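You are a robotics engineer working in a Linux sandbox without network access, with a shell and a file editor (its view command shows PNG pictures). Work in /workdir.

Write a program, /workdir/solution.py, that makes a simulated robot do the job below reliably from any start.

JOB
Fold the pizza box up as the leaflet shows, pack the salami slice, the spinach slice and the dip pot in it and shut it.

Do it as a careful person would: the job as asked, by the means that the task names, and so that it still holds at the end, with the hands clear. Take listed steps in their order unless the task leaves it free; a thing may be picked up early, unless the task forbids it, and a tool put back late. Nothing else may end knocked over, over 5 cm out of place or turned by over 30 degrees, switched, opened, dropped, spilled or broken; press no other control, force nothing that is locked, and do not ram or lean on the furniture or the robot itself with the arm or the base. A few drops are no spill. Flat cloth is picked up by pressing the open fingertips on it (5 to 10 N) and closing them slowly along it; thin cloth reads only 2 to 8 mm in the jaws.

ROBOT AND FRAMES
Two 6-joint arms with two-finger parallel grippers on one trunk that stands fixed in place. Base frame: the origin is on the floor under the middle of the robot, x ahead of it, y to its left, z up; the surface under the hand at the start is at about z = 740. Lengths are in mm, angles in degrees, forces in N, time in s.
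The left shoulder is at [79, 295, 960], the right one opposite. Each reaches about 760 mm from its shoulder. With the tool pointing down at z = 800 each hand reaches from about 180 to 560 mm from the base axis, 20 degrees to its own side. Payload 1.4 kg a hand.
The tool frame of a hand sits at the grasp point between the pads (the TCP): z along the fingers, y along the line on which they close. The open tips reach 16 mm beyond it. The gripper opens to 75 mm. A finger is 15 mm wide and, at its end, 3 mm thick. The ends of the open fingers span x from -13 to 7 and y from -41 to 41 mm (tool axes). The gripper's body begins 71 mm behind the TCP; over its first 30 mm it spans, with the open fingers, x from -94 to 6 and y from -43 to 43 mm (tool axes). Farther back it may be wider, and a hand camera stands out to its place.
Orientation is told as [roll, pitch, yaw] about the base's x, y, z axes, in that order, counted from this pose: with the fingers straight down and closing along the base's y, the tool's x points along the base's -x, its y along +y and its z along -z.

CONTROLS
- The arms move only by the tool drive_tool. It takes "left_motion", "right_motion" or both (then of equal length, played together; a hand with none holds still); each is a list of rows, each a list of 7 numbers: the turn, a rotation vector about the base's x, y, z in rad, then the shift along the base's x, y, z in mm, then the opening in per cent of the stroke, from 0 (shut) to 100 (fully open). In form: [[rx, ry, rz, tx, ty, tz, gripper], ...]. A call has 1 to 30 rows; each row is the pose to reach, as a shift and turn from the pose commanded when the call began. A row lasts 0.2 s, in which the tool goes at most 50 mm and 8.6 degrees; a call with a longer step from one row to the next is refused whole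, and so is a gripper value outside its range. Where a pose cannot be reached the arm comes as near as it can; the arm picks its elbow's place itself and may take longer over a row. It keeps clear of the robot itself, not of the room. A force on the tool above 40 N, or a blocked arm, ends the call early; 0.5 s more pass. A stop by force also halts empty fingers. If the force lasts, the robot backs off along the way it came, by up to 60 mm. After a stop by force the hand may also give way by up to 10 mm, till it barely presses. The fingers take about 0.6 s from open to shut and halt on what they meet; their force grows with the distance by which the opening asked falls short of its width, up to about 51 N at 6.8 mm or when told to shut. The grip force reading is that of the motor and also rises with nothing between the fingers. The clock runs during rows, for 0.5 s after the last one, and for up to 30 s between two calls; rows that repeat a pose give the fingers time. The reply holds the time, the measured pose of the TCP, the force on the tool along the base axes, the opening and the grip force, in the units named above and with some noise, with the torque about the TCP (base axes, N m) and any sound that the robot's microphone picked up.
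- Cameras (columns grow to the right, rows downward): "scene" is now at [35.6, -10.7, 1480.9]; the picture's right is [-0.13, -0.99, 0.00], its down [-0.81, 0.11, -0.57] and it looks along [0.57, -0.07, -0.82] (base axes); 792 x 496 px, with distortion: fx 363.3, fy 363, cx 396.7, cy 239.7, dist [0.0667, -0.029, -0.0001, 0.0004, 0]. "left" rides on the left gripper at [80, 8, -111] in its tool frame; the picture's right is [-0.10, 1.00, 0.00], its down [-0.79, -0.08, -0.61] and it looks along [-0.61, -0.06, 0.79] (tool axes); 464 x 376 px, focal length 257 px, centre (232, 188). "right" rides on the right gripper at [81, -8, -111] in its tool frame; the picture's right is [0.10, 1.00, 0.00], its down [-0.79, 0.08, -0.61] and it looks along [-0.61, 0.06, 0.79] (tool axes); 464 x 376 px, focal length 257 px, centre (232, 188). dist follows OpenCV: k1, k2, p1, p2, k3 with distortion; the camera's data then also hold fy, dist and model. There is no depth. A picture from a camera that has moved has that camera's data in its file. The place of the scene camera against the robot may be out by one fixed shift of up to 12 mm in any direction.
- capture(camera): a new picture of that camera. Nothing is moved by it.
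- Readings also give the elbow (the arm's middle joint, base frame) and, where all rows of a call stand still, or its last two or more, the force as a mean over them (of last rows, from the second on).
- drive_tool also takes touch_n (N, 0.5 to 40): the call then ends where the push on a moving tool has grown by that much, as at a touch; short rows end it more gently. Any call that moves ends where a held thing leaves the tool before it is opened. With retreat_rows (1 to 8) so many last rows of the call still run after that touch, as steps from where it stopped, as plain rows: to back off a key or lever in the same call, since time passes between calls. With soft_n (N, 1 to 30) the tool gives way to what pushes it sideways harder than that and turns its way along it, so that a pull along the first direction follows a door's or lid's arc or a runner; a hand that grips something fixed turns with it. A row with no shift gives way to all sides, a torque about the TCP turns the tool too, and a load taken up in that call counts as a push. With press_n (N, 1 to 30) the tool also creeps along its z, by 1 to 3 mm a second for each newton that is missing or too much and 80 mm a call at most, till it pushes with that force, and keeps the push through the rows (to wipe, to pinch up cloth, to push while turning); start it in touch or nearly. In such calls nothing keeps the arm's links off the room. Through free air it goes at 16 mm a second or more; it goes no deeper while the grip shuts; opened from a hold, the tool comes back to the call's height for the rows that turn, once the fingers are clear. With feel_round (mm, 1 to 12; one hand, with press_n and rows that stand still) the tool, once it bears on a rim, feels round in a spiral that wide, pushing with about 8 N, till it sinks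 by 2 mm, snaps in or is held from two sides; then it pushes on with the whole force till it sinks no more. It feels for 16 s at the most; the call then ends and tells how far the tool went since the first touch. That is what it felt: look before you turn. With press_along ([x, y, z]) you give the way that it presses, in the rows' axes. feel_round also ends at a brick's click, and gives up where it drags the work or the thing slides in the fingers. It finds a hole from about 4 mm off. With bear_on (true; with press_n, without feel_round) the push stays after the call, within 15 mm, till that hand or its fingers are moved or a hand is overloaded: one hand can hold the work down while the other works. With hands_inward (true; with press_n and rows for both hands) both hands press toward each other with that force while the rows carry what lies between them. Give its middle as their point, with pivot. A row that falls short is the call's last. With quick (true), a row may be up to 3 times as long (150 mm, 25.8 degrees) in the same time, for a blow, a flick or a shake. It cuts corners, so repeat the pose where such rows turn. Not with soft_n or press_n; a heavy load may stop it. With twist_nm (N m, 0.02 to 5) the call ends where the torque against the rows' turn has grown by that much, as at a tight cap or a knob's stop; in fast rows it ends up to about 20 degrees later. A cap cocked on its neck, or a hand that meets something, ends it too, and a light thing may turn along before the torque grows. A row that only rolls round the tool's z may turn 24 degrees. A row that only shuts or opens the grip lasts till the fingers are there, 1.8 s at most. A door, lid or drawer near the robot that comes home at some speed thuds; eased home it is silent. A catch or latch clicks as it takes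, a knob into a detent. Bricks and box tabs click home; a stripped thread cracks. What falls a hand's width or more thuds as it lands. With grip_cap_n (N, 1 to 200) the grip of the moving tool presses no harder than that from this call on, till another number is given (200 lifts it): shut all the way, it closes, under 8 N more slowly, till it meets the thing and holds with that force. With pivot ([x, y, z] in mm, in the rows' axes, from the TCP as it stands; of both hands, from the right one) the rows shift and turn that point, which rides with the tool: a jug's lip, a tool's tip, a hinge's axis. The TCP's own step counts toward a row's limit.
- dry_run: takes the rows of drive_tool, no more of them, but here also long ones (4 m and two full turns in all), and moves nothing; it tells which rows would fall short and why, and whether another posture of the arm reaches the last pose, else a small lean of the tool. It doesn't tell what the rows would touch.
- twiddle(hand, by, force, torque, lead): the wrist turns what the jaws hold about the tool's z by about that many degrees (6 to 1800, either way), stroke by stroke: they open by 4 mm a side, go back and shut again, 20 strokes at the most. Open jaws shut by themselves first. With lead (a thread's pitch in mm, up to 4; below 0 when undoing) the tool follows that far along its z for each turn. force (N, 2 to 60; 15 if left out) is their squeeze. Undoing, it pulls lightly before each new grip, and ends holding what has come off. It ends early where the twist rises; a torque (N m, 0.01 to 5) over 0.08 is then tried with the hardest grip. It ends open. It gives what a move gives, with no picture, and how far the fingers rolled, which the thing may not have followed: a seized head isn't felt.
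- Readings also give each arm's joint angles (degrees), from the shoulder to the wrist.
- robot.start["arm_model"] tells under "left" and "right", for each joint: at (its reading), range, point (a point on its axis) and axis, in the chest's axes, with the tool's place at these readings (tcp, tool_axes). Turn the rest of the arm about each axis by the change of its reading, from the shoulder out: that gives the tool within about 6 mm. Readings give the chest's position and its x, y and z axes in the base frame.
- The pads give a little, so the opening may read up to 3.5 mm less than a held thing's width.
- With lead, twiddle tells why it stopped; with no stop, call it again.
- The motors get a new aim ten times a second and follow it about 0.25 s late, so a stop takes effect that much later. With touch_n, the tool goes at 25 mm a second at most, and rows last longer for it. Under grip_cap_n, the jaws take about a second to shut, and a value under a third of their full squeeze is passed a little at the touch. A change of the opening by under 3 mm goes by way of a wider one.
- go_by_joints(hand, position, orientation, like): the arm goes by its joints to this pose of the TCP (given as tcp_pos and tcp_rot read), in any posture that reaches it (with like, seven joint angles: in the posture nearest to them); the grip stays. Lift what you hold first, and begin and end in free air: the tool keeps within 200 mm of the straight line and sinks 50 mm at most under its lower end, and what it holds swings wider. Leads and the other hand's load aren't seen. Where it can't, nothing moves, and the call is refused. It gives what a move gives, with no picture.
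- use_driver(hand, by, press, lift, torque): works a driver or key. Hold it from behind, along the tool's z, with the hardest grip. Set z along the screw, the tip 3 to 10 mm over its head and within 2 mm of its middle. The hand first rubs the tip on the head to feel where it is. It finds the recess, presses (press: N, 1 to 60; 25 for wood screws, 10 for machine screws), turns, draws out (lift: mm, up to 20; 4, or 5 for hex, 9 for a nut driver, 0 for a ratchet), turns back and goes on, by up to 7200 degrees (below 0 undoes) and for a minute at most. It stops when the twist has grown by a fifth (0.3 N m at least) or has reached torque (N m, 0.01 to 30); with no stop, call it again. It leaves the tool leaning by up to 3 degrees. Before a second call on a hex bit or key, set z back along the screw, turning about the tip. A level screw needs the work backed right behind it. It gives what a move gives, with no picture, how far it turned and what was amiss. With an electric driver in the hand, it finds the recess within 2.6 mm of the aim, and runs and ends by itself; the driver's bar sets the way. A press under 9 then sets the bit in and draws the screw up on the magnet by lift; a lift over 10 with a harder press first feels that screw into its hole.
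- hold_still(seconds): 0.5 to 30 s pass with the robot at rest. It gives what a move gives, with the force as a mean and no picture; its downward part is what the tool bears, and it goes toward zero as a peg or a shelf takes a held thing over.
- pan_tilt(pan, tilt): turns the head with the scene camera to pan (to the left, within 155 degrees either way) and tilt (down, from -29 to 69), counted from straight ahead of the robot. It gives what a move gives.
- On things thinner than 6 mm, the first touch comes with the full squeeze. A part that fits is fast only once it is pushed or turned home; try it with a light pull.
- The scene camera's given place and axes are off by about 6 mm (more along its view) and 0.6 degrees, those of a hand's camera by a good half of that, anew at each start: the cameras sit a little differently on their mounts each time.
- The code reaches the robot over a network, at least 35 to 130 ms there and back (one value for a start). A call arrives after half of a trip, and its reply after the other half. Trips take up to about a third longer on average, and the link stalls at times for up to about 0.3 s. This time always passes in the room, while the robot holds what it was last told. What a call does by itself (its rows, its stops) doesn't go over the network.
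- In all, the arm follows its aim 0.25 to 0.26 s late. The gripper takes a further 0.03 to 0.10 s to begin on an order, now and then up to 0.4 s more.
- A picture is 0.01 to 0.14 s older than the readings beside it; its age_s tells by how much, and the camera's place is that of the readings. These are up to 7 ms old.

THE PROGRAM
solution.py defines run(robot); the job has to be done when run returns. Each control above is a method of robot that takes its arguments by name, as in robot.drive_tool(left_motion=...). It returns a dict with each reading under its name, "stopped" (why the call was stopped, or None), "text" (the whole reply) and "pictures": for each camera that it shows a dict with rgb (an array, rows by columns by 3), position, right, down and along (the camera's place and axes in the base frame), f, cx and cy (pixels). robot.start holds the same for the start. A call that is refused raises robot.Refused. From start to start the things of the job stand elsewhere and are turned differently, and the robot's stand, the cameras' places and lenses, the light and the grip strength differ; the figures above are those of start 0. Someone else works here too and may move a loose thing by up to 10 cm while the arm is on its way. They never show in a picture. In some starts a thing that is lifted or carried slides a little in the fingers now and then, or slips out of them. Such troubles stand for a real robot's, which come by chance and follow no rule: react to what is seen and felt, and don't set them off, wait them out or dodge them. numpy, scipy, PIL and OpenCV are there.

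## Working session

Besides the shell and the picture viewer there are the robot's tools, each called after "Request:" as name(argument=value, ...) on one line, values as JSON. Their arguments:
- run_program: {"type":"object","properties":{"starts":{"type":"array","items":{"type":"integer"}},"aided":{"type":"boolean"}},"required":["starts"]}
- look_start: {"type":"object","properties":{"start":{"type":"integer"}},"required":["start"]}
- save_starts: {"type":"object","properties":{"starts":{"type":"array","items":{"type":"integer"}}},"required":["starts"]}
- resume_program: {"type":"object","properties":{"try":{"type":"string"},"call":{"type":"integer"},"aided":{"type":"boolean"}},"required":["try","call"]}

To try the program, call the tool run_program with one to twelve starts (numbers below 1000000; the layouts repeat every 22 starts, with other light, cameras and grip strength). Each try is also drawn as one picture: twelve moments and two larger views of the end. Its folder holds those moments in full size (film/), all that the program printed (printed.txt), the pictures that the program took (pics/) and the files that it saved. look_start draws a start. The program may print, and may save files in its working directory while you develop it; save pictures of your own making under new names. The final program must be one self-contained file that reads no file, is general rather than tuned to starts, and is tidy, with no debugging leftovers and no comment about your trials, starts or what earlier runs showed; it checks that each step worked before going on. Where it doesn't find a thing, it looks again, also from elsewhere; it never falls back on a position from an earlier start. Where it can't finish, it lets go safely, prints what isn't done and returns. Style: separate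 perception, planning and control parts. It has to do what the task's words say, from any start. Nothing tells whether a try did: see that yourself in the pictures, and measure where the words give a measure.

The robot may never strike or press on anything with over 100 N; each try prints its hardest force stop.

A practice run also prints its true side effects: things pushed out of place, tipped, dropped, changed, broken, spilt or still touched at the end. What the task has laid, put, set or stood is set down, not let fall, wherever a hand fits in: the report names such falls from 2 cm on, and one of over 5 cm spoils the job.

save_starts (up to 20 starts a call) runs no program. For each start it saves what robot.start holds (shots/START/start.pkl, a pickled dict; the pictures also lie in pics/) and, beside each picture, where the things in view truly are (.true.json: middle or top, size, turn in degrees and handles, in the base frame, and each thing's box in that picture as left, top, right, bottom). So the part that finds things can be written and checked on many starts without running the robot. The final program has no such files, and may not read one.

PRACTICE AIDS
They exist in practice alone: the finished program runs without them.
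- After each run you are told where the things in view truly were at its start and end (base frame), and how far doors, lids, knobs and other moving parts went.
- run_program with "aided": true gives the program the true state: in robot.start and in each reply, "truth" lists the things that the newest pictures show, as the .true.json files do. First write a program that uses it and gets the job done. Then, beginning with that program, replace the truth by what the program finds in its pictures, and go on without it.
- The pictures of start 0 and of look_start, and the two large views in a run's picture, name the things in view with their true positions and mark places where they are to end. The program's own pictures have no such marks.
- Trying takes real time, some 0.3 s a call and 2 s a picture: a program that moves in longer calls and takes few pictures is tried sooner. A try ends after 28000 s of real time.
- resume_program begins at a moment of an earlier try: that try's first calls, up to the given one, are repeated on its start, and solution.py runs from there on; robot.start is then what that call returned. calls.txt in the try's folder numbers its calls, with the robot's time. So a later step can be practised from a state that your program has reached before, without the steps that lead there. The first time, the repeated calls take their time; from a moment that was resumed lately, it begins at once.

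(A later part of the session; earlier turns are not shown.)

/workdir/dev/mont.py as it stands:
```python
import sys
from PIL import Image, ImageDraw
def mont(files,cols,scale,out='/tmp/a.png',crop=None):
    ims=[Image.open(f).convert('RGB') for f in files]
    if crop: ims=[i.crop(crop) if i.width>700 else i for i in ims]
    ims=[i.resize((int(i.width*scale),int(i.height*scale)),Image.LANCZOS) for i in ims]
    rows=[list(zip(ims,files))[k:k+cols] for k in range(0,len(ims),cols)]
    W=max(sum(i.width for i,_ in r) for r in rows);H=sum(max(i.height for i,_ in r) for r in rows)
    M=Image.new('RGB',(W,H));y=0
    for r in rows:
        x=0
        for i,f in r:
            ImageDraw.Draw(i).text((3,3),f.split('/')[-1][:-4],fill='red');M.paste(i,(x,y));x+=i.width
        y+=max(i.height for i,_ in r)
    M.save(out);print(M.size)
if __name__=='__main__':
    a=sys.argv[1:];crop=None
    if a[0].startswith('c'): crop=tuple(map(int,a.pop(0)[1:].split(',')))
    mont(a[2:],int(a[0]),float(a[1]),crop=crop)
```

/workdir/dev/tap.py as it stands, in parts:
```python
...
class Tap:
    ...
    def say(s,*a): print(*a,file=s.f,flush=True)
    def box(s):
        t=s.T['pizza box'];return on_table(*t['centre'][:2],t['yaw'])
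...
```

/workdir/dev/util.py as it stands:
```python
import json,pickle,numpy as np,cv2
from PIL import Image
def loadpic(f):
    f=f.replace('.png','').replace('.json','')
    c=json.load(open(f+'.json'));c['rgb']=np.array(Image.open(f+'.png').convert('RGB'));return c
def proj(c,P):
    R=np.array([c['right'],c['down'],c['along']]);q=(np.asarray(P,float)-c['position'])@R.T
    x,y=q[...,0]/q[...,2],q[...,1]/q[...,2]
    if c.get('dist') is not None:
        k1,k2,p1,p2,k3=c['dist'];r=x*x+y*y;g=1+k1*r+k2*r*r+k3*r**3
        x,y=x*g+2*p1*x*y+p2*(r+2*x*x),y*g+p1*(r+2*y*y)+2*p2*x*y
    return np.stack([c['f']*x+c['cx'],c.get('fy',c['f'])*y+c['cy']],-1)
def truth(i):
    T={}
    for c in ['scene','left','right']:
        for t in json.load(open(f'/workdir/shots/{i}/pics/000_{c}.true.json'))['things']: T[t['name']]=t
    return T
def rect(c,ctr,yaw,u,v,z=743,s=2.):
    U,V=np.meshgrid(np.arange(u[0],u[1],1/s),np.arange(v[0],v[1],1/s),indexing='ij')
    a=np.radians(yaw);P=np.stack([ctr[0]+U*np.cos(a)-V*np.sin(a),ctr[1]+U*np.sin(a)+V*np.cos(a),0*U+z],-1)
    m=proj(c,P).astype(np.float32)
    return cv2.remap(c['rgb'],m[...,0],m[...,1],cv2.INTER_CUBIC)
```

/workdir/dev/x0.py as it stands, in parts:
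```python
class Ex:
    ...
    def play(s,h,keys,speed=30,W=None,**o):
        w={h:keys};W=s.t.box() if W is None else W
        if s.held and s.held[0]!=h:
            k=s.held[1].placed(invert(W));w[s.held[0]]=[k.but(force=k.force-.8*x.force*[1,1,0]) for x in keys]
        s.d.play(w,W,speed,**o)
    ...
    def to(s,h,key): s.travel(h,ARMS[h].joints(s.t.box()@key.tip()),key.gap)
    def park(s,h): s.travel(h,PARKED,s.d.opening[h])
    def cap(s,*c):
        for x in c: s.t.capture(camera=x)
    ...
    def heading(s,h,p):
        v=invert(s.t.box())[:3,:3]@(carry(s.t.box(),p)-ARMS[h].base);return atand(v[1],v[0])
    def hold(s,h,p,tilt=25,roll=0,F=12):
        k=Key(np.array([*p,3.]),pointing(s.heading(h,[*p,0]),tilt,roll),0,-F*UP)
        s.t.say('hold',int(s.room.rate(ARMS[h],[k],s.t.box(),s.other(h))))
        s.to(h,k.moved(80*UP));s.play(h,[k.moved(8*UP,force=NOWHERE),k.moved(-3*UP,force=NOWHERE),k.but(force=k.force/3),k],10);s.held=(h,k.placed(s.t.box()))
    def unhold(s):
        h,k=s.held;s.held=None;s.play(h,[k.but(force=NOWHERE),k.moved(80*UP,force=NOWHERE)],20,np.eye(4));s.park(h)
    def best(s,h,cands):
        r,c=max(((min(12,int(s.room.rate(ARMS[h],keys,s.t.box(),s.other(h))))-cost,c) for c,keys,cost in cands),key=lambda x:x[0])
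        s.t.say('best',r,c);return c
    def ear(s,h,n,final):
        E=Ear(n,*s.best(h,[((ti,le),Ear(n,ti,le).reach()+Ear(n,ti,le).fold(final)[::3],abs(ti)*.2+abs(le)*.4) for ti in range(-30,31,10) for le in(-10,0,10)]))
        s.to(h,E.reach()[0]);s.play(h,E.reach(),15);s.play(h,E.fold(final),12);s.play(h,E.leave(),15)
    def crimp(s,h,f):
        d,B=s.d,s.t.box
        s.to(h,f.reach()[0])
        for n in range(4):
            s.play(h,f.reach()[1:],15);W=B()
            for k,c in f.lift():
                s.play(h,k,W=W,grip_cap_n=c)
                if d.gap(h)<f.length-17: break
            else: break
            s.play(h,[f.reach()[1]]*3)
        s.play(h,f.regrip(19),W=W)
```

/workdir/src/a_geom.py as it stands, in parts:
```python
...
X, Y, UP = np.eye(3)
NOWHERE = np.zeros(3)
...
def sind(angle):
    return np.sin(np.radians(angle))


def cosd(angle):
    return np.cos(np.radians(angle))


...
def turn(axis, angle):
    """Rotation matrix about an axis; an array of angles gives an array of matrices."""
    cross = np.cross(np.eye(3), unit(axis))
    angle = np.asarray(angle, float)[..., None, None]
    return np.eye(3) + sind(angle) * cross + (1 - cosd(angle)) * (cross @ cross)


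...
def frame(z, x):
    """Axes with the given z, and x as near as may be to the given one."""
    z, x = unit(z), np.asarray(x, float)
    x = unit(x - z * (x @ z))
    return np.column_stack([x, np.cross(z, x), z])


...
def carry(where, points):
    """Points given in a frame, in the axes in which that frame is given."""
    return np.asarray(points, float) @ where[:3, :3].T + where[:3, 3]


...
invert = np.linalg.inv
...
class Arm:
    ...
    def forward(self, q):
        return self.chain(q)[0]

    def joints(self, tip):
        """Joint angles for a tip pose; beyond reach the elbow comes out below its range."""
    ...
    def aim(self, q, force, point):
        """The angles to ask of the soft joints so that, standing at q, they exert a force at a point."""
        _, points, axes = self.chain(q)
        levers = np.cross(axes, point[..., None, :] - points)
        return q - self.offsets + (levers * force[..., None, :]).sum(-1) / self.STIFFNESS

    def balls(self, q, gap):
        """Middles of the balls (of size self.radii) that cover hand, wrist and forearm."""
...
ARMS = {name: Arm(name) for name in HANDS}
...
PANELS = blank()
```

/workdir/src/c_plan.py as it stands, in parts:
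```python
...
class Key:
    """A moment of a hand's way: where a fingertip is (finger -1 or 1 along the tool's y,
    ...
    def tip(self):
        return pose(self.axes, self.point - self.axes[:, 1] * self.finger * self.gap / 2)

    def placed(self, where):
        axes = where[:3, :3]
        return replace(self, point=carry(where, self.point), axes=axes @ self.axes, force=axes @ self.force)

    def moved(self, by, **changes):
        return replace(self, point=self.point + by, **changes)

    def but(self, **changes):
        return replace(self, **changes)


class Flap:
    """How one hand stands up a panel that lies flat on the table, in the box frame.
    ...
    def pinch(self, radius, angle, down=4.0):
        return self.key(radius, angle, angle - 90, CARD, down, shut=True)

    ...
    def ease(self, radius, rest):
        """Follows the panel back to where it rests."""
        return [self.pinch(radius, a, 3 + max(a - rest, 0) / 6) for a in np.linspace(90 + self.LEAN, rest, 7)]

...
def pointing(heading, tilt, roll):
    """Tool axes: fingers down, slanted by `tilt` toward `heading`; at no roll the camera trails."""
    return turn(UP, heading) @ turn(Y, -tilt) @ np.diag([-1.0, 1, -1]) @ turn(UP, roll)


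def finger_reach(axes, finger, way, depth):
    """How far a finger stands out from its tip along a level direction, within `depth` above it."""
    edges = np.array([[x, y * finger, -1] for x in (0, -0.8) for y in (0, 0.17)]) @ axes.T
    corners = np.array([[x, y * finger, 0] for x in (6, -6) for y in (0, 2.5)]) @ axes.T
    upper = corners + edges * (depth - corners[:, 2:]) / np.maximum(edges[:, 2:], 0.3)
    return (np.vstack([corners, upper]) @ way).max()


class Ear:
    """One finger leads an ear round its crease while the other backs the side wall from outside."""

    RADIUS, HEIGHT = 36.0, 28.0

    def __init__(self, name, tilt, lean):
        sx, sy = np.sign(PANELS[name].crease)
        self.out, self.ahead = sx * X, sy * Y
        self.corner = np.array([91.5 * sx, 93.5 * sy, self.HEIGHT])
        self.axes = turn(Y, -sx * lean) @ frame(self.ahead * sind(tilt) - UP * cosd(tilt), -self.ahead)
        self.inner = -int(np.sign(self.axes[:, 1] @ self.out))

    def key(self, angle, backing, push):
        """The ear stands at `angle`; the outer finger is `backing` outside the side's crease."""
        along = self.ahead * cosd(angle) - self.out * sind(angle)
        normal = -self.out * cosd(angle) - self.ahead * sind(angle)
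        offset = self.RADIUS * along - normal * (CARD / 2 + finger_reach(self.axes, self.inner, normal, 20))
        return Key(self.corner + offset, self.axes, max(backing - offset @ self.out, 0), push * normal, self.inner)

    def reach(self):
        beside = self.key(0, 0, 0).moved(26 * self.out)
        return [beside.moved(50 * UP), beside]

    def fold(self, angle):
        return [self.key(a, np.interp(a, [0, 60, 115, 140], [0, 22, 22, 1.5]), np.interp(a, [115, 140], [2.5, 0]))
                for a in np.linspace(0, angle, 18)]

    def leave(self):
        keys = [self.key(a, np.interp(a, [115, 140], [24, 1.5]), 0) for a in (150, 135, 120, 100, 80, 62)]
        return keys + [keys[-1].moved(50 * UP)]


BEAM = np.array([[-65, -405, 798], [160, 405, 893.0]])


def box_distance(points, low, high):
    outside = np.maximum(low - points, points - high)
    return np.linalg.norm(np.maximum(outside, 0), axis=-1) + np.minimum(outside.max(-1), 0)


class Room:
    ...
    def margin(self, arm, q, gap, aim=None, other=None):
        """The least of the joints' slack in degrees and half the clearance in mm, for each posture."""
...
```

View /tmp/a.png

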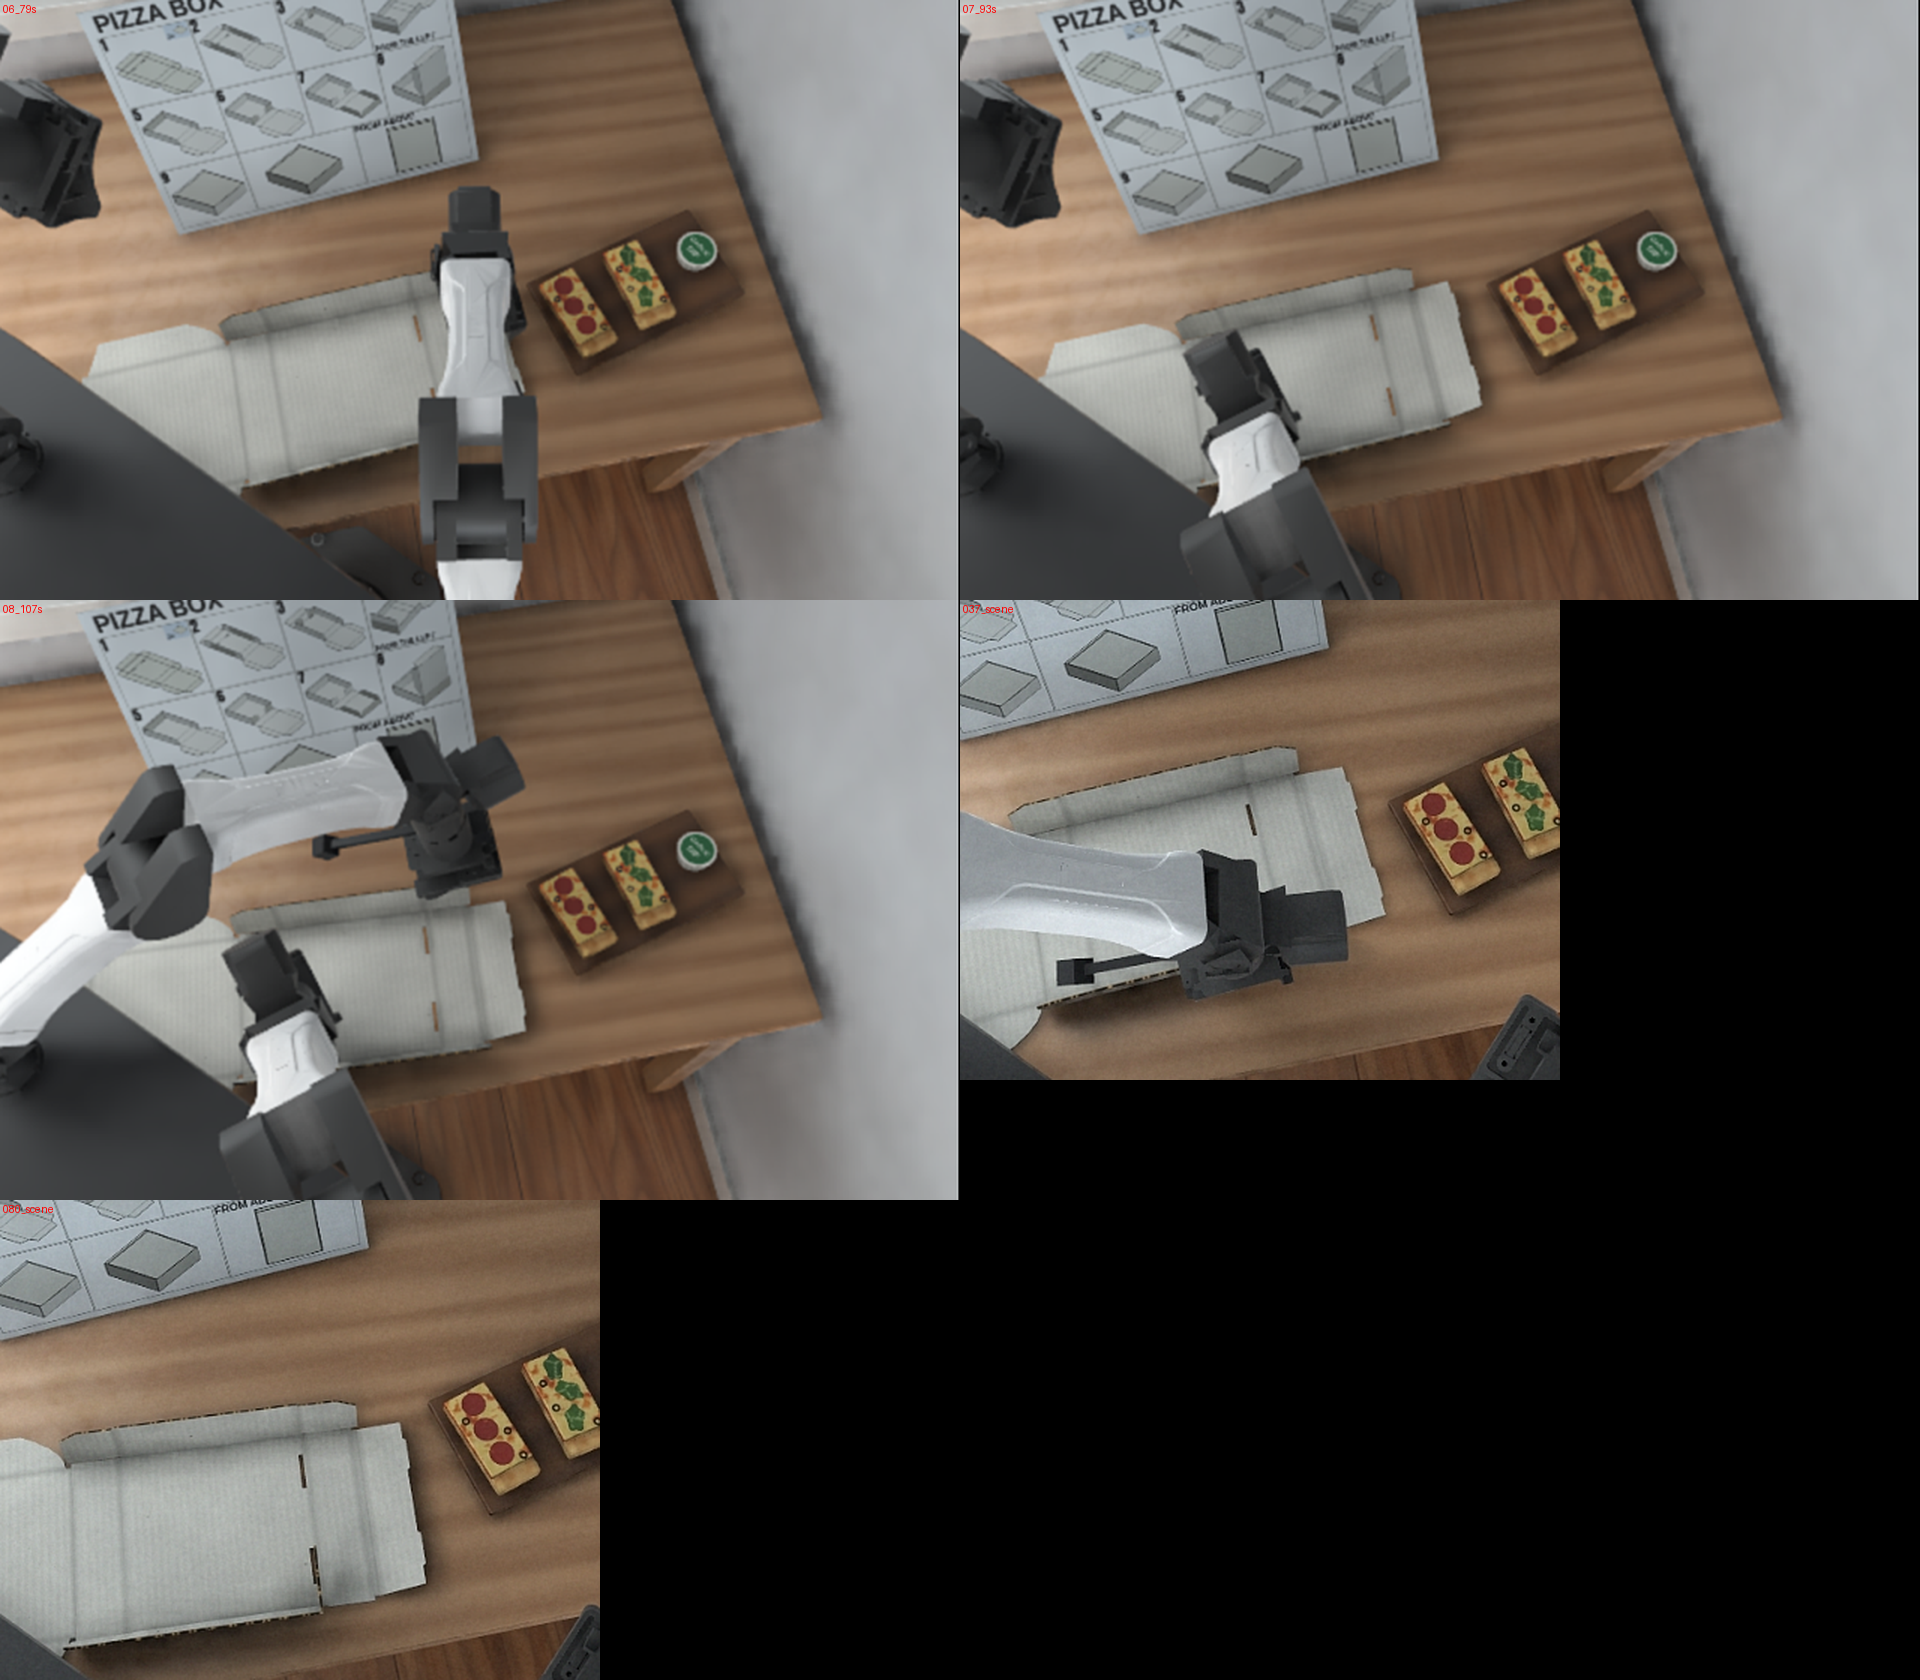

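```bash
cd /workdir; cat > dev/x5.py <<'E'
def main(t):
    e=Ex(t);d=e.d;e.cap('scene','left','right')
    k=Key(np.array([-30,70,3.]),pointing(e.heading('right',[-30,70,0]),30,0),0,-12*UP)
    E=Ear('right front ear',10,0);W=t.box();d.opening['left']=0
    for i,k in enumerate(E.fold(170)[:10]):
        e.play('left',[k],12,W)
        if i in(0,2,4): e.cap('left','right')
E
dev/mk x0 x5
```

```text
(no output)
```

Request:
resume_program(try="030_start2", call=43, aided=true)

```text
start 2: the program ran to its end; ended at 112 s after 19 calls; force stops 0; side effects: pizza box is still touched; pizza box right front ear is still touched; picture: runs/031_start2/film.png
truly, at the start (base frame, mm): pizza box middle [393.0, 113.0, 741.0], turned 47.0 degrees; salami slice middle [577.0, -106.0, 760.0], turned -117.0 degrees; pizza box inside top [391.0, 114.0, 743.0], turned 47.0 degrees; spinach slice middle [655.0, -151.0, 760.0], turned -123.0 degrees; dip pot middle [734.0, -191.0, 762.0], turned -110.0 degrees; pizza box left front ear middle [402.0, -56.0, 741.0], turned to -0.0 degrees (shut 90.0, open 0.0); pizza box left back ear middle [225.0, 111.0, 741.0], turned to 0.0 degrees (shut 90.0, open 0.0); pizza box left side middle [313.0, 28.0, 741.0], turned to 0.0 degrees (shut 90.0, open 0.0); pizza box back wall middle [304.0, 196.0, 741.0], turned to -0.0 degrees (shut 90.0, open 0.0); pizza box left lid wing middle [144.0, 200.0, 741.0], turned to 0.0 degrees (shut 90.0, open 0.0); pizza box inner wall middle [521.0, -8.0, 741.0], turned to 0.0 degrees (shut 90.0, open 0.0); pizza box wall top middle [501.0, 10.0, 741.0], turned to -0.0 degrees (shut 90.0, open 0.0); pizza box front wall middle [481.0, 30.0, 741.0], turned to -0.0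 degrees (shut 90.0, open 0.0); pizza box lid middle [220.0, 275.0, 741.0], turned to 0.0 degrees (shut 90.0, open 0.0); pizza box right back ear middle [384.0, 280.0, 741.0], turned to 0.0 degrees (shut 90.0, open 0.0); pizza box right side middle [472.0, 197.0, 741.0], turned to 0.0 degrees (shut 90.0, open 0.0)
truly, at the end (base frame, mm): pizza box middle [346.0, 82.0, 742.0], turned 45.0 degrees; salami slice middle [577.0, -106.0, 760.0], turned -117.0 degrees; pizza box inside top [345.0, 83.0, 744.0], turned 45.0 degrees; spinach slice middle [655.0, -151.0, 760.0], turned -123.0 degrees; dip pot middle [734.0, -191.0, 762.0], turned -110.0 degrees; pizza box right front ear middle [488.0, 52.0, 765.0], turned to 11.8 degrees (shut 90.0, open 0.0); pizza box back wall middle [261.0, 167.0, 741.0], turned to 0.6 degrees (shut 90.0, open 0.0); pizza box left back ear middle [191.0, 96.0, 764.0], turned to -1.0 degrees (shut 90.0, open 0.0); pizza box left side middle [276.0, 12.0, 766.0], turned to 71.8 degrees (shut 90.0, open 0.0); pizza box right side middle [406.0, 142.0, 766.0], turned to 106.7 degrees (shut 90.0, open 0.0); pizza box front wall middle [432.0, -4.0, 742.0], turned to -2.1 degrees (shut 90.0, open 0.0); pizza box wall top middle [452.0, -23.0, 742.0], turned to -0.6 degrees (shut 90.0, open 0.0); pizza box right back ear middle [321.0, 227.0, 765.0], turned to -0.6 degrees (shut 90.0, open 0.0); pizza box inner wall middle [471.0, -42.0, 747.0], turned to 15.5 degrees (shut 90.0, open 0.0); pizza box lid middle [178.0, 249.0, 742.0], turned to -0.1 degrees (shut 90.0, open 0.0); pizza box left lid wing middle [101.0, 176.0, 742.0], turned to 0.1 degrees (shut 90.0, open 0.0)
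truly, parts that move: pizza box left front ear turns from 90 (shut) to 0 (open) degrees: -0 at the start, -1.1 to -0 on the way, -1 at the end; pizza box left back ear turns from 90 (shut) to 0 (open) degrees: 0 at the start, -1.1 to 0 on the way, -1 at the end; pizza box left side turns from 90 (shut) to 0 (open) degrees: 0 at the start, 0 to 80 on the way, 71.8 at the end; pizza box back wall turns from 90 (shut) to 0 (open) degrees: -0 at the start, -0.1 to 0.6 on the way, 0.6 at the end; pizza box left lid wing turns from 90 (shut) to 0 (open) degrees: 0 at the start, 0 to 0.1 on the way, 0.1 at the end; pizza box inner wall turns from 90 (shut) to 0 (open) degrees: 0 at the start, 0 to 46.2 on the way, 15.5 at the end; pizza box wall top turns from 90 (shut) to 0 (open) degrees: -0 at the start, -0.6 to 4.6 on the way, -0.6 at the end; pizza box front wall turns from 90 (shut) to 0 (open) degrees: -0 at the start, -2.1 to 0.4 on the way, -2.1 at the end
```

```bash
cd /workdir; dev/lg; python3 dev/mont.py 4 .7 $(ls runs/031*/pics/*left.png|tail -4) $(ls runs/031*/pics/*right.png|tail -4)
```

```text
/workdir/runs/031_start2
0 pb=348,86,48 ls=72 rs=71 iw=16
4 l g0/39 F2,-3,-1 @91,-125,22 rfe=10 rs=96
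7 l g0/39 F1,5,-2 @88,-125,23 rs=98
8 l g10/0 F2,1,-1 @93,-124,24 pb=348,85,47 rfe=12 rs=99
11 l g19/0 F2,1,0 @96,-123,24 pb=348,84,47 rs=101
12 l g28/0 F2,-1,0 @101,-121,25 pb=348,84,46 rs=102
15 l g37/0 F4,-5,0 @104,-121,25 pb=347,83,46 rs=103
16 l g47/0 F3,-5,0 @110,-119,26 pb=347,82,45 rs=104 fw=-2
17 l g52/0 F3,-6,0 @111,-119,27 rs=105
18 l g55/0 F5,-9,0 @112,-116,28 rs=106
19 l g58/0 F3,-6,0 @114,-112,30 pb=346,82,45 rs=107

(1296, 526)
```

View /tmp/a.png

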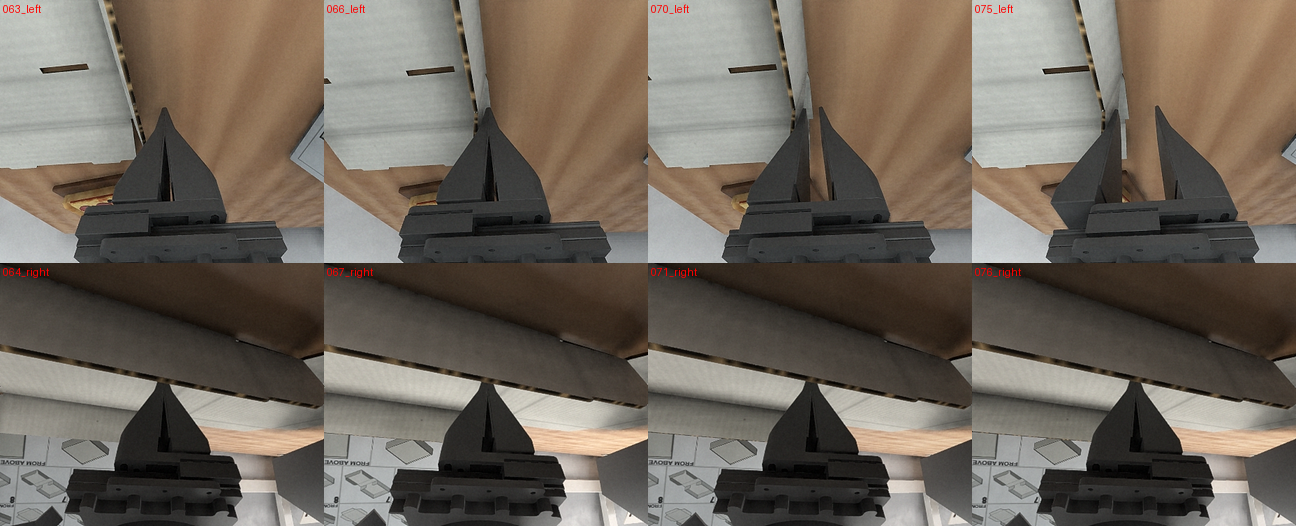

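```bash
cd /workdir; python3 - <<'E'
s=open('src/c_plan.py').read()
a=s.index("def finger_reach");b=s.index("BEAM =")
s=s[:a]+'''class Ear:
    """One finger leads an ear round its crease while the other backs the side wall from outside.

    The first push comes from the very tip, low down, or the side would tip in and jam the ear."""

    def __init__(self, name, tilt, lean):
        sx, sy = np.sign(PANELS[name].crease)
        self.out, self.ahead, self.lean = sx * X, sy * Y, lean
        self.corner = np.array([91.5 * sx, 93.5 * sy, 0])
        self.length = 60.0 if sy < 0 else 55.0
        self.upright = frame(self.ahead * sind(tilt) - UP * cosd(tilt), -self.ahead)
        self.inner = -int(np.sign(self.upright[:, 1] @ self.out))

    def key(self, angle, backing, push):
        """The ear stands at `angle`; the outer finger is `backing` outside the side's crease."""
        radius, height, lean = (np.interp(angle, [45, 110], ends)
                                for ends in ((self.length - 11, 38), (19, 26), (-20, self.lean)))
        normal = -self.out * cosd(angle) - self.ahead * sind(angle)
        offset = radius * (self.ahead * cosd(angle) - self.out * sind(angle)) - normal * (2 + 6 * sind(angle))
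        axes = turn(np.cross(self.out, UP), lean) @ self.upright
        return Key(self.corner + offset + height * UP, axes, max(backing - offset @ self.out, 0),
                   push * normal, self.inner)

    def reach(self):
        beside = self.key(0, 0, 0).moved(16 * self.out)
        return [beside.moved(55 * UP + 15 * self.out), beside]

    def fold(self, angle):
        return [self.key(a, np.interp(a, [0, 45, 85, 115, 140], [0, -30, 22, 22, 1.5]), np.interp(a, [115, 140], [2, 0]))
                for a in np.linspace(0, angle, 18)]

    def leave(self):
        keys = [self.key(a, np.interp(a, [115, 140], [24, 1.5]), 0) for a in (150, 135, 120, 110)]
        clear = keys[-1].moved(24 * self.ahead)
        return keys + [clear, clear.moved(50 * UP)]


'''+s[b:]
open('src/c_plan.py','w').write(s)
E
cat > dev/x4.py <<'E'
def front(tilt,facing,slide=0):
    f=Flap('front wall',facing,tilt,slide)
    def K(s,z,lean,gap,fs,fz,finger=-1,shut=False):
        return Key(f.origin-s*f.out+z*UP,turn(f.axis,lean)@f.upright,gap,-fs*f.out+fz*UP,finger*f.outer,shut)
    d=lambda a:np.array([-cosd(a),sind(a)])
    def P(a1,a2,a3,r,off): return 49*d(a1)+7*d(a1+a2)+r*d(a1+a2+a3)-off*d(a1+a2+a3+90)
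    W={}
    W['reach']=[K(-122,70,-28,0,0,0),K(-120,8,-28,0,0,0),K(-116,0,-28,0,0,-1),K(-102,0,-28,0,2,0)]
    W['up']=[]
    for a in np.linspace(0,90,16):
        le=np.interp(a,[30,90],[-28,-15]);F=np.interp(a,[0,40,90],[5,4,3]),np.interp(a,[0,15,70],[0,1.5,0])
        W['up'].append(K(*(P(a,min(a,6),16+min(a,8),47,0)-13*d(90+le)-7*d(180+le)),le,0,*F))
    W['over']=[]
    for p in np.linspace(35,140,12):
        a1=np.interp(p,[100,140],[91,84]);tip=P(a1,p*.45,p*.55,36,np.interp(p,[35,90],[4,1.5]))
        W['over'].append(K(*tip,np.interp(p,[35,100],[-15,0]),max(0,tip[0]+np.interp(p,[35,100],[-25,24])),*(np.interp(p,[35,140],[5,8])*d(a1+p+np.interp(p,[90,140],[90,65])))))
    a=W['over'][-1];s,z=P(84,63,77,36,1.5)
    W['close']=[K(s+(8.5-s)*t,z+(17-z)*min(1,1.5*t),0,a.gap+(10-a.gap)*t,0,-6) for t in np.linspace(0,1,9)[1:]]
    W['pinch']=[K(3.5,17,0,10,0,-6,0,True)]*3
    W['press']=[K(3.5,17,0,10,0,-15,0,True)]*3
    W['leave']=[K(3.5,17,0,10,0,0,0,True)]+[K(3.5,17,0,40,0,0,0)]*3+[K(3.5,80,0,40,0,0,0)]
    return W
def roll(e,h):
    W=front(*e.best(h,[((ti,fa),sum(front(ti,fa).values(),[])[::3],abs(ti)*.3) for ti in range(-30,31,6) for fa in(1,-1)]))
    e.to(h,W['reach'][0])
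    for n,ks in W.items():
        e.t.say(n)
        for i in range(0,len(ks),4): e.play(h,ks[i:i+4],12)
        e.cap(h)
def main(t):
    e=Ex(t);d=e.d;e.cap('scene','left','right')
    e.hold('right',[-30,60],tilt=30);e.ear('left','right front ear',170);e.cap('left');e.park('left');e.unhold()
    e.hold('left',[20,50],tilt=0,roll=100,F=16);e.cap('left');roll(e,'right');e.park('right');e.unhold();e.cap('scene')
E
dev/mk x0 x4; python3 dev/mock.py 30 32
```

```text
17 UNREACHABLE right -6.532749941703381
18 UNREACHABLE right -7.005210946446812
hold 7
 best 6.0 (30, 0)
 hold 25
 best -10.8 (6, 1)
 reach
 up
 over
 close
 pinch
 press
 leave
 mock done
```

Request:
resume_program(try="030_start2", call=58, aided=true)

```text
start 2: the program ran to its end; ended at 201 s after 23 calls; force stops 0; side effects: pizza box is still touched; pizza box inner is still touched; picture: runs/032_start2/film.png
truly, at the start (base frame, mm): pizza box middle [393.0, 113.0, 741.0], turned 47.0 degrees; salami slice middle [577.0, -106.0, 760.0], turned -117.0 degrees; pizza box inside top [391.0, 114.0, 743.0], turned 47.0 degrees; spinach slice middle [655.0, -151.0, 760.0], turned -123.0 degrees; dip pot middle [734.0, -191.0, 762.0], turned -110.0 degrees; pizza box left front ear middle [402.0, -56.0, 741.0], turned to -0.0 degrees (shut 90.0, open 0.0); pizza box left back ear middle [225.0, 111.0, 741.0], turned to 0.0 degrees (shut 90.0, open 0.0); pizza box left side middle [313.0, 28.0, 741.0], turned to 0.0 degrees (shut 90.0, open 0.0); pizza box back wall middle [304.0, 196.0, 741.0], turned to -0.0 degrees (shut 90.0, open 0.0); pizza box left lid wing middle [144.0, 200.0, 741.0], turned to 0.0 degrees (shut 90.0, open 0.0); pizza box inner wall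 middle [521.0, -8.0, 741.0], turned to 0.0 degrees (shut 90.0, open 0.0); pizza box wall top middle [501.0, 10.0, 741.0], turned to -0.0 degrees (shut 90.0, open 0.0); pizza box front wall middle [481.0, 30.0, 741.0], turned to -0.0 degrees (shut 90.0, open 0.0); pizza box lid middle [220.0, 275.0, 741.0], turned to 0.0 degrees (shut 90.0, open 0.0); pizza box right back ear middle [384.0, 280.0, 741.0], turned to 0.0 degrees (shut 90.0, open 0.0); pizza box right side middle [472.0, 197.0, 741.0], turned to 0.0 degrees (shut 90.0, open 0.0)
truly, at the end (base frame, mm): pizza box middle [346.0, 76.0, 741.0], turned 41.0 degrees; salami slice middle [577.0, -106.0, 760.0], turned -117.0 degrees; pizza box inside top [345.0, 77.0, 743.0], turned 41.0 degrees; spinach slice middle [655.0, -151.0, 760.0], turned -123.0 degrees; dip pot middle [734.0, -191.0, 762.0], turned -110.0 degrees; pizza box inner wall middle [398.0, 15.0, 816.0], turned to 30.8 degrees (shut 90.0, open 0.0); pizza box wall top middle [408.0, 4.0, 794.0], turned to 6.7 degrees (shut 90.0, open 0.0); pizza box front wall middle [409.0, 3.0, 766.0], turned to 91.2 degrees (shut 90.0, open 0.0); pizza box back wall middle [267.0, 167.0, 741.0], turned to 0.1 degrees (shut 90.0, open 0.0); pizza box left front ear middle [351.0, -40.0, 774.0], turned to 94.3 degrees (shut 90.0, open 0.0); pizza box right side middle [422.0, 141.0, 764.0], turned to 67.9 degrees (shut 90.0, open 0.0); pizza box right back ear middle [344.0, 233.0, 764.0], turned to -0.6 degrees (shut 90.0, open 0.0); pizza box left side middle [271.0, 11.0, 765.0], turned to 72.0 degrees (shut 90.0, open 0.0); pizza box left back ear middle [192.0, 102.0, 765.0], turned to -1.0 degrees (shut 90.0, open 0.0); pizza box lid middle [191.0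, 255.0, 742.0], turned to -0.1 degrees (shut 90.0, open 0.0); pizza box right lid wing middle [269.0, 327.0, 742.0], turned to 0.6 degrees (shut 90.0, open 0.0)
truly, parts that move: pizza box left front ear turns from 90 (shut) to 0 (open) degrees: -0 at the start, -1 to 167.8 on the way, 94.3 at the end; pizza box left back ear turns from 90 (shut) to 0 (open) degrees: 0 at the start, -1 to 0 on the way, -1 at the end; pizza box left side turns from 90 (shut) to 0 (open) degrees: 0 at the start, 0 to 87.1 on the way, 72 at the end; pizza box back wall turns from 90 (shut) to 0 (open) degrees: -0 at the start, -0 to 0.2 on the way, 0.1 at the end; pizza box left lid wing turns from 90 (shut) to 0 (open) degrees: 0 at the start, 0 to 0.1 on the way, 0.1 at the end; pizza box inner wall turns from 90 (shut) to 0 (open) degrees: 0 at the start, 0 to 43.6 on the way, 30.8 at the end; pizza box wall top turns from 90 (shut) to 0 (open) degrees: -0 at the start, -0.6 to 12.6 on the way, 6.7 at the end; pizza box front wall turns from 90 (shut) to 0 (open) degrees: -0 at the start, -0 to 91.2 on the way, 91.2 at the end
```

```bash
cd /workdir; dev/lg | sed -E 's/ l g0[^r]* r g/ r g/'; python3 dev/mont.py 4 .7 $(ls runs/032*/pics/*right.png|tail -7)
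```

```text
/workdir/runs/032_start2
0 pb=346,75,41 rs=72 lfe=89 ls=72
hold 7
4 r g0/39 F-3,-1,1 @-30,60,85
5 r g0/39 F-2,0,15 @-33,61,9 pb=347,76,41
best 5.0 (30, 0)
6 l g0/36 F-5,8,1 @127,-140,78 iw=16
7 r g0/39 F-2,0,16 @-33,61,9
8 l g14/6 F-2,3,1 @95,-68,34 r g0/40 F-2,-1,14 @-32,61,9 pb=346,75,41 rs=83 rfe=166
9 l g62/0 F1,-2,-2 @87,-110,77 r g0/39 F-1,-1,17 @-32,61,9 rs=68 rfe=90
11 l g62/0 F1,-3,3 @123,190,330 pb=346,76,41
12 r g0/40 F6,2,-1 @-30,59,81
13 r g0/39 F0,-1,1 @-274,-262,326
hold 25
14 l g0/39 F0,2,1 @21,50,87
15 l g0/39 F-1,-1,12 @17,56,1
best -10.8 (6, 1)
17 r g0/39 F-9,4,0 @10,-230,78
reach
18 r g0/39 F-7,0,2 @0,-198,8 iw=18
up
20 r g0/39 F5,-6,0 @3,-178,46 fw=9 wt=10 iw=39
21 r g0/40 F4,-5,1 @3,-151,73 fw=30 wt=13 iw=44
22 r g0/40 F-7,0,1 @-4,-109,87 fw=70 wt=8 iw=34
23 r g0/39 F1,-3,0 @-2,-80,87 lfe=94 fw=91 wt=7 rfe=96 iw=31 right hand out of reach, approached as far as the arm can: row 4 (row 4: the arm would meet the other arm; short by 12.0 mm and 2.0 degrees)
TROUBLE a move ended early: out of reach

(648, 263)
```

View /tmp/a.png

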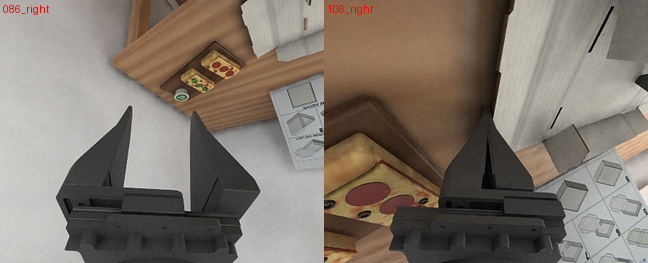

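```bash
cd /workdir; python3 - <<'E'
s=open('dev/x0.py').read()
a=s.index("    def hold(");b=s.index("    def unhold")
s=s[:a]+'''    def hold(s,h,keys,F=12,pts=None):
        o='left' if h=='right' else 'right';B=s.t.box();A=ARMS[o];a=ARMS[h]
        ob=A.balls(A.joints(B@np.array([k.tip() for k in keys])),[k.gap for k in keys])
        pts=pts or list(itertools.product((-50,0,50),(-30,20,70)))
        C=[(Key(np.array([*p,3.]),pointing(hd,ti,ro),0,-F*UP),ti*.15) for p in pts for hd in range(0,360,45) for ti in(10,20,32) for ro in(-90,-45,0,45,90,180)]
        q=a.joints(B@np.array([k.tip() for k,_ in C]));T=a.forward(q);aim=a.aim(q,np.tile(-F*UP,(len(q),1)),T[:,:3,3])
        m=np.min([s.room.margin(a,q,0,aim,b) for b in ob],0)
        lb=carry(invert(B),a.balls(q,0));lb[...,0]=abs(lb[...,0]);m=np.minimum(m,(box_distance(lb,np.array([88,-150,0]),np.array([108,150,52]))-a.radii).min(-1))
        i=np.argmax(np.minimum(m,14)-[c for _,c in C]);k=C[i][0];s.t.say('hold',int(m[i]),k.point,C[i][1]/.15)
        s.to(h,k.moved(80*UP));s.play(h,[k.moved(8*UP,force=NOWHERE),k.moved(-3*UP,force=NOWHERE),k.but(force=k.force/3),k],10);s.held=(h,k.placed(s.t.box()))
'''+s[b:]
a=s.index("    def ear(");b=s.index("    def crimp")
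s=s[:a]+'''    def ear(s,h,n,final):
        E=Ear(n,*s.best(h,[((ti,le),Ear(n,ti,le).reach()+Ear(n,ti,le).fold(final)[::3],abs(ti)*.2+abs(le)*.4) for ti in range(-30,31,10) for le in(-10,0,10)]))
        s.hold('left' if h=='right' else 'right',(E.reach()+E.fold(final)+E.leave())[::3])
        s.to(h,E.reach()[0]);s.play(h,E.reach(),15);s.play(h,E.fold(final),12);s.play(h,E.leave(),15);s.cap(h);s.park(h);s.unhold()
'''+s[b:]
open('dev/x0.py','w').write(s)
s=open('dev/x4.py').read()
s=s.replace("    e.to(h,W['reach'][0])","    e.hold('left',sum(W.values(),[])[::4],16);e.cap('left');e.to(h,W['reach'][0])")
s=s[:s.index("def main")]+'''def main(t):
    e=Ex(t);d=e.d;e.cap('scene','left','right')
    roll(e,'right');e.park('right');e.unhold();e.cap('scene')
'''
open('dev/x4.py','w').write(s)
E
dev/mk x0 x4; python3 dev/mock.py 32 13
```

```text
best 8.4 (12, 1)
 hold 20 [ 0. 70.  3.] 20.0
 reach
 up
 over
 close
 pinch
 press
 leave
 mock done
```

Request:
resume_program(try="032_start2", call=71, aided=true)

```text
start 2: the program ran to its end; ended at 228 s after 32 calls; force stops 0; side effects: none; picture: runs/033_start2/film.png
truly, at the start (base frame, mm): pizza box middle [393.0, 113.0, 741.0], turned 47.0 degrees; salami slice middle [577.0, -106.0, 760.0], turned -117.0 degrees; pizza box inside top [391.0, 114.0, 743.0], turned 47.0 degrees; spinach slice middle [655.0, -151.0, 760.0], turned -123.0 degrees; dip pot middle [734.0, -191.0, 762.0], turned -110.0 degrees; pizza box left front ear middle [402.0, -56.0, 741.0], turned to -0.0 degrees (shut 90.0, open 0.0); pizza box left back ear middle [225.0, 111.0, 741.0], turned to 0.0 degrees (shut 90.0, open 0.0); pizza box left side middle [313.0, 28.0, 741.0], turned to 0.0 degrees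 (shut 90.0, open 0.0); pizza box back wall middle [304.0, 196.0, 741.0], turned to -0.0 degrees (shut 90.0, open 0.0); pizza box left lid wing middle [144.0, 200.0, 741.0], turned to 0.0 degrees (shut 90.0, open 0.0); pizza box inner wall middle [521.0, -8.0, 741.0], turned to 0.0 degrees (shut 90.0, open 0.0); pizza box wall top middle [501.0, 10.0, 741.0], turned to -0.0 degrees (shut 90.0, open 0.0); pizza box front wall middle [481.0, 30.0, 741.0], turned to -0.0 degrees (shut 90.0, open 0.0); pizza box lid middle [220.0, 275.0, 741.0], turned to 0.0 degrees (shut 90.0, open 0.0); pizza box right back ear middle [384.0, 280.0, 741.0], turned to 0.0 degrees (shut 90.0, open 0.0); pizza box right side middle [472.0, 197.0, 741.0], turned to 0.0 degrees (shut 90.0, open 0.0)
truly, at the end (base frame, mm): pizza box middle [346.0, 76.0, 741.0], turned 41.0 degrees; salami slice middle [577.0, -106.0, 760.0], turned -117.0 degrees; pizza box inside top [345.0, 77.0, 743.0], turned 41.0 degrees; spinach slice middle [655.0, -151.0, 760.0], turned -123.0 degrees; dip pot middle [734.0, -191.0, 762.0], turned -110.0 degrees; pizza box right back ear middle [347.0, 236.0, 761.0], turned to -0.6 degrees (shut 90.0, open 0.0); pizza box right lid wing middle [269.0, 327.0, 742.0], turned to 0.6 degrees (shut 90.0, open 0.0); pizza box lid middle [191.0, 256.0, 742.0], turned to -0.2 degrees (shut 90.0, open 0.0); pizza box back wall middle [267.0, 168.0, 742.0], turned to 0.1 degrees (shut 90.0, open 0.0); pizza box right side middle [426.0, 145.0, 762.0], turned to 55.3 degrees (shut 90.0, open 0.0); pizza box lid flap middle [118.0, 340.0, 742.0], turned to 0.0 degrees (shut 90.0, open 0.0); pizza box left front ear middle [345.0, -48.0, 778.0], turned to 90.1 degrees (shut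 90.0, open 0.0); pizza box left back ear middle [187.0, 98.0, 761.0], turned to -1.0 degrees (shut 90.0, open 0.0); pizza box inner wall middle [417.0, -7.0, 815.0], turned to 31.3 degrees (shut 90.0, open 0.0); pizza box leaflet middle [605.0, 340.0, 873.0], turned -40.0 degrees; pizza box left lid wing middle [108.0, 189.0, 742.0], turned to 0.1 degrees (shut 90.0, open 0.0)
truly, parts that move: pizza box left front ear turns from 90 (shut) to 0 (open) degrees: -0 at the start, -0 to 159.2 on the way, 90.1 at the end; pizza box left back ear turns from 90 (shut) to 0 (open) degrees: 0 at the start, -1 to 0 on the way, -1 at the end; pizza box left side turns from 90 (shut) to 0 (open) degrees: 0 at the start, 0 to 72.1 on the way, 55.8 at the end; pizza box back wall turns from 90 (shut) to 0 (open) degrees: -0 at the start, -0 to 0.2 on the way, 0.1 at the end; pizza box left lid wing turns from 90 (shut) to 0 (open) degrees: 0 at the start, 0 to 0.1 on the way, 0.1 at the end; pizza box inner wall turns from 90 (shut) to 0 (open) degrees: 0 at the start, 0 to 59.5 on the way, 31.3 at the end; pizza box wall top turns from 90 (shut) to 0 (open) degrees: -0 at the start, -0.6 to 35.2 on the way, 16 at the end; pizza box front wall turns from 90 (shut) to 0 (open) degrees: -0 at the start, -0 to 114.7 on the way, 65.1 at the end
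```

```bash
cd /workdir; dev/lg | sed -E 's/ l g0[^r]* r g/ r g/'; python3 dev/mont.py 4 .7 $(ls runs/033*/pics/*right.png|tail -7)
```

```text
/workdir/runs/033_start2
0 pb=346,76,41 rs=68 lfe=89 iw=16
best 8.4 (12, 1)
hold 20 [ 0. 70.  3.] 20.0
4 l g0/39 F0,1,2 @2,69,85 ls=72 rfe=90
5 l g0/39 F1,-2,13 @-1,74,2
7 r g0/39 F-8,4,0 @0,-220,77
reach
8 r g0/39 F3,-5,2 @0,-198,6
up
10 r g0/40 F-6,1,1 @-1,-175,46 iw=40 fw=10 wt=10
11 r g0/40 F2,-4,0 @0,-149,73 iw=43 fw=32 wt=12
12 r g0/39 F-1,-2,1 @-1,-108,87 iw=33 fw=71 wt=8
13 r g0/39 F-4,-2,0 @0,-73,84 lfe=111 iw=31 rfe=106 fw=96
14 ls=71
over
15 r g32/0 F-1,-1,3 @-2,-69,71 rs=66 lfe=130 iw=48 ls=68 rfe=125 fw=101 wt=15
16 r g65/0 F-3,1,12 @-3,-83,62 rs=68 lfe=140 iw=54 ls=67 rfe=139 fw=104 wt=16
17 r g52/2 F-6,3,18 @-3,-79,58 rs=70 lfe=143 iw=58 ls=69 rfe=142
close
19 r g32/8 F-3,2,20 @-1,-73,57 lfe=147 iw=60 ls=70 rfe=147
20 r g11/5 F-4,2,19 @3,-80,58 rs=69 lfe=149 iw=58 ls=69 rfe=149 wt=18
pinch
22 r g0/39 F-7,1,20 @4,-81,58 rs=67 lfe=148 iw=50 ls=67 rfe=147 fw=106
23 rs=66 ls=66
press
24 r g0/39 F-2,3,28 @3,-76,53 rs=63 lfe=153 iw=40 ls=63 rfe=153 fw=110 wt=33
leave
26 r g40/1 F-2,1,9 @6,-84,49 rs=56 lfe=159 iw=53 ls=56 rfe=159 fw=115 wt=35
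27 r g40/0 F4,-1,0 @0,-94,79 rs=54 lfe=113 iw=34 ls=55 rfe=113 fw=96 wt=18
28 fw=95
29 r g40/0 F1,0,0 @-273,-263,328 rs=55 lfe=90 iw=31 ls=56 rfe=90 fw=65 wt=16
30 l g0/40 F0,-1,-2 @0,73,80
31 l g0/40 F1,-2,2 @122,195,325

(1296, 526)
```

View /tmp/a.png

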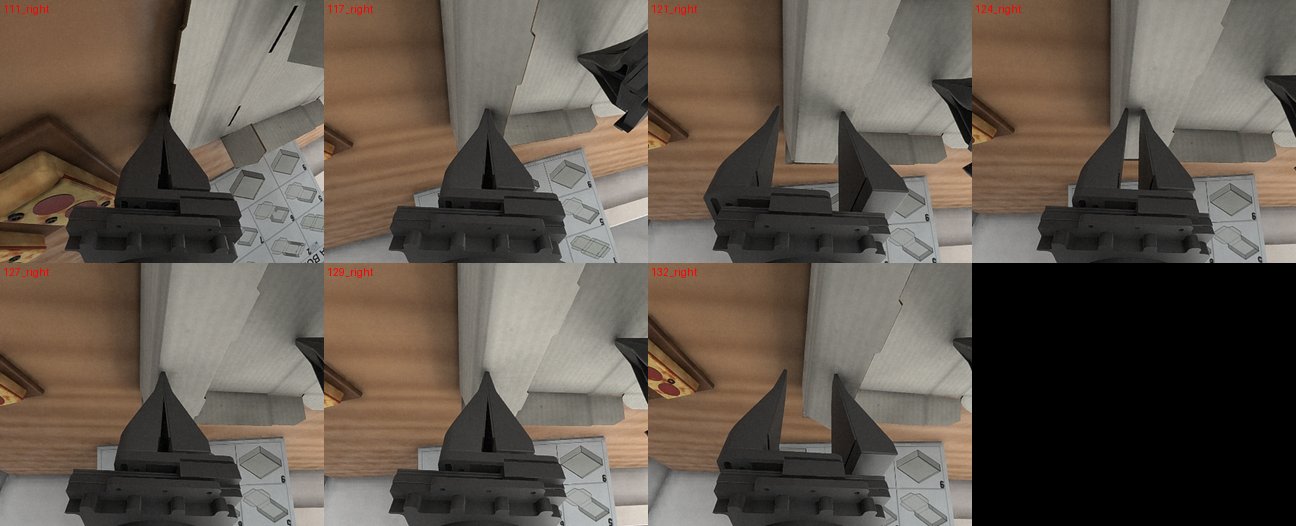

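```bash
cd /workdir; cat > dev/x5.py <<'E'
def main(t):
    e=Ex(t);d=e.d;e.cap('scene','left');d.opening['left']=0;h='left';f=Flap('right side',-1,0,0);W=t.box();r=36
    e.play(h,[f.pinch(r,142,13)]*2,W=W)
    def K(a,le,g,F):
        k=f.key(r,a,le,g,F,1,-1.5);return k.but(force=k.force-.2*F*f.out)
    e.play(h,[K(142,45,6,14),K(143,35,12,15),K(144,25,18,16),K(145,15,22,17)],W=W)
    for a,F in((150,19),(155,21),(160,23),(163,25)): e.play(h,[K(a,15,22,F)]*3,W=W)
    e.cap('left')
    e.play(h,[K(150,15,22,16),K(142,25,18,13),K(140,40,10,12),f.pinch(r,138,10)],W=W);e.play(h,f.ease(r,88),W=W);e.play(h,f.leave(r,88))
E
dev/mk x0 x5
```

```text
(no output)
```

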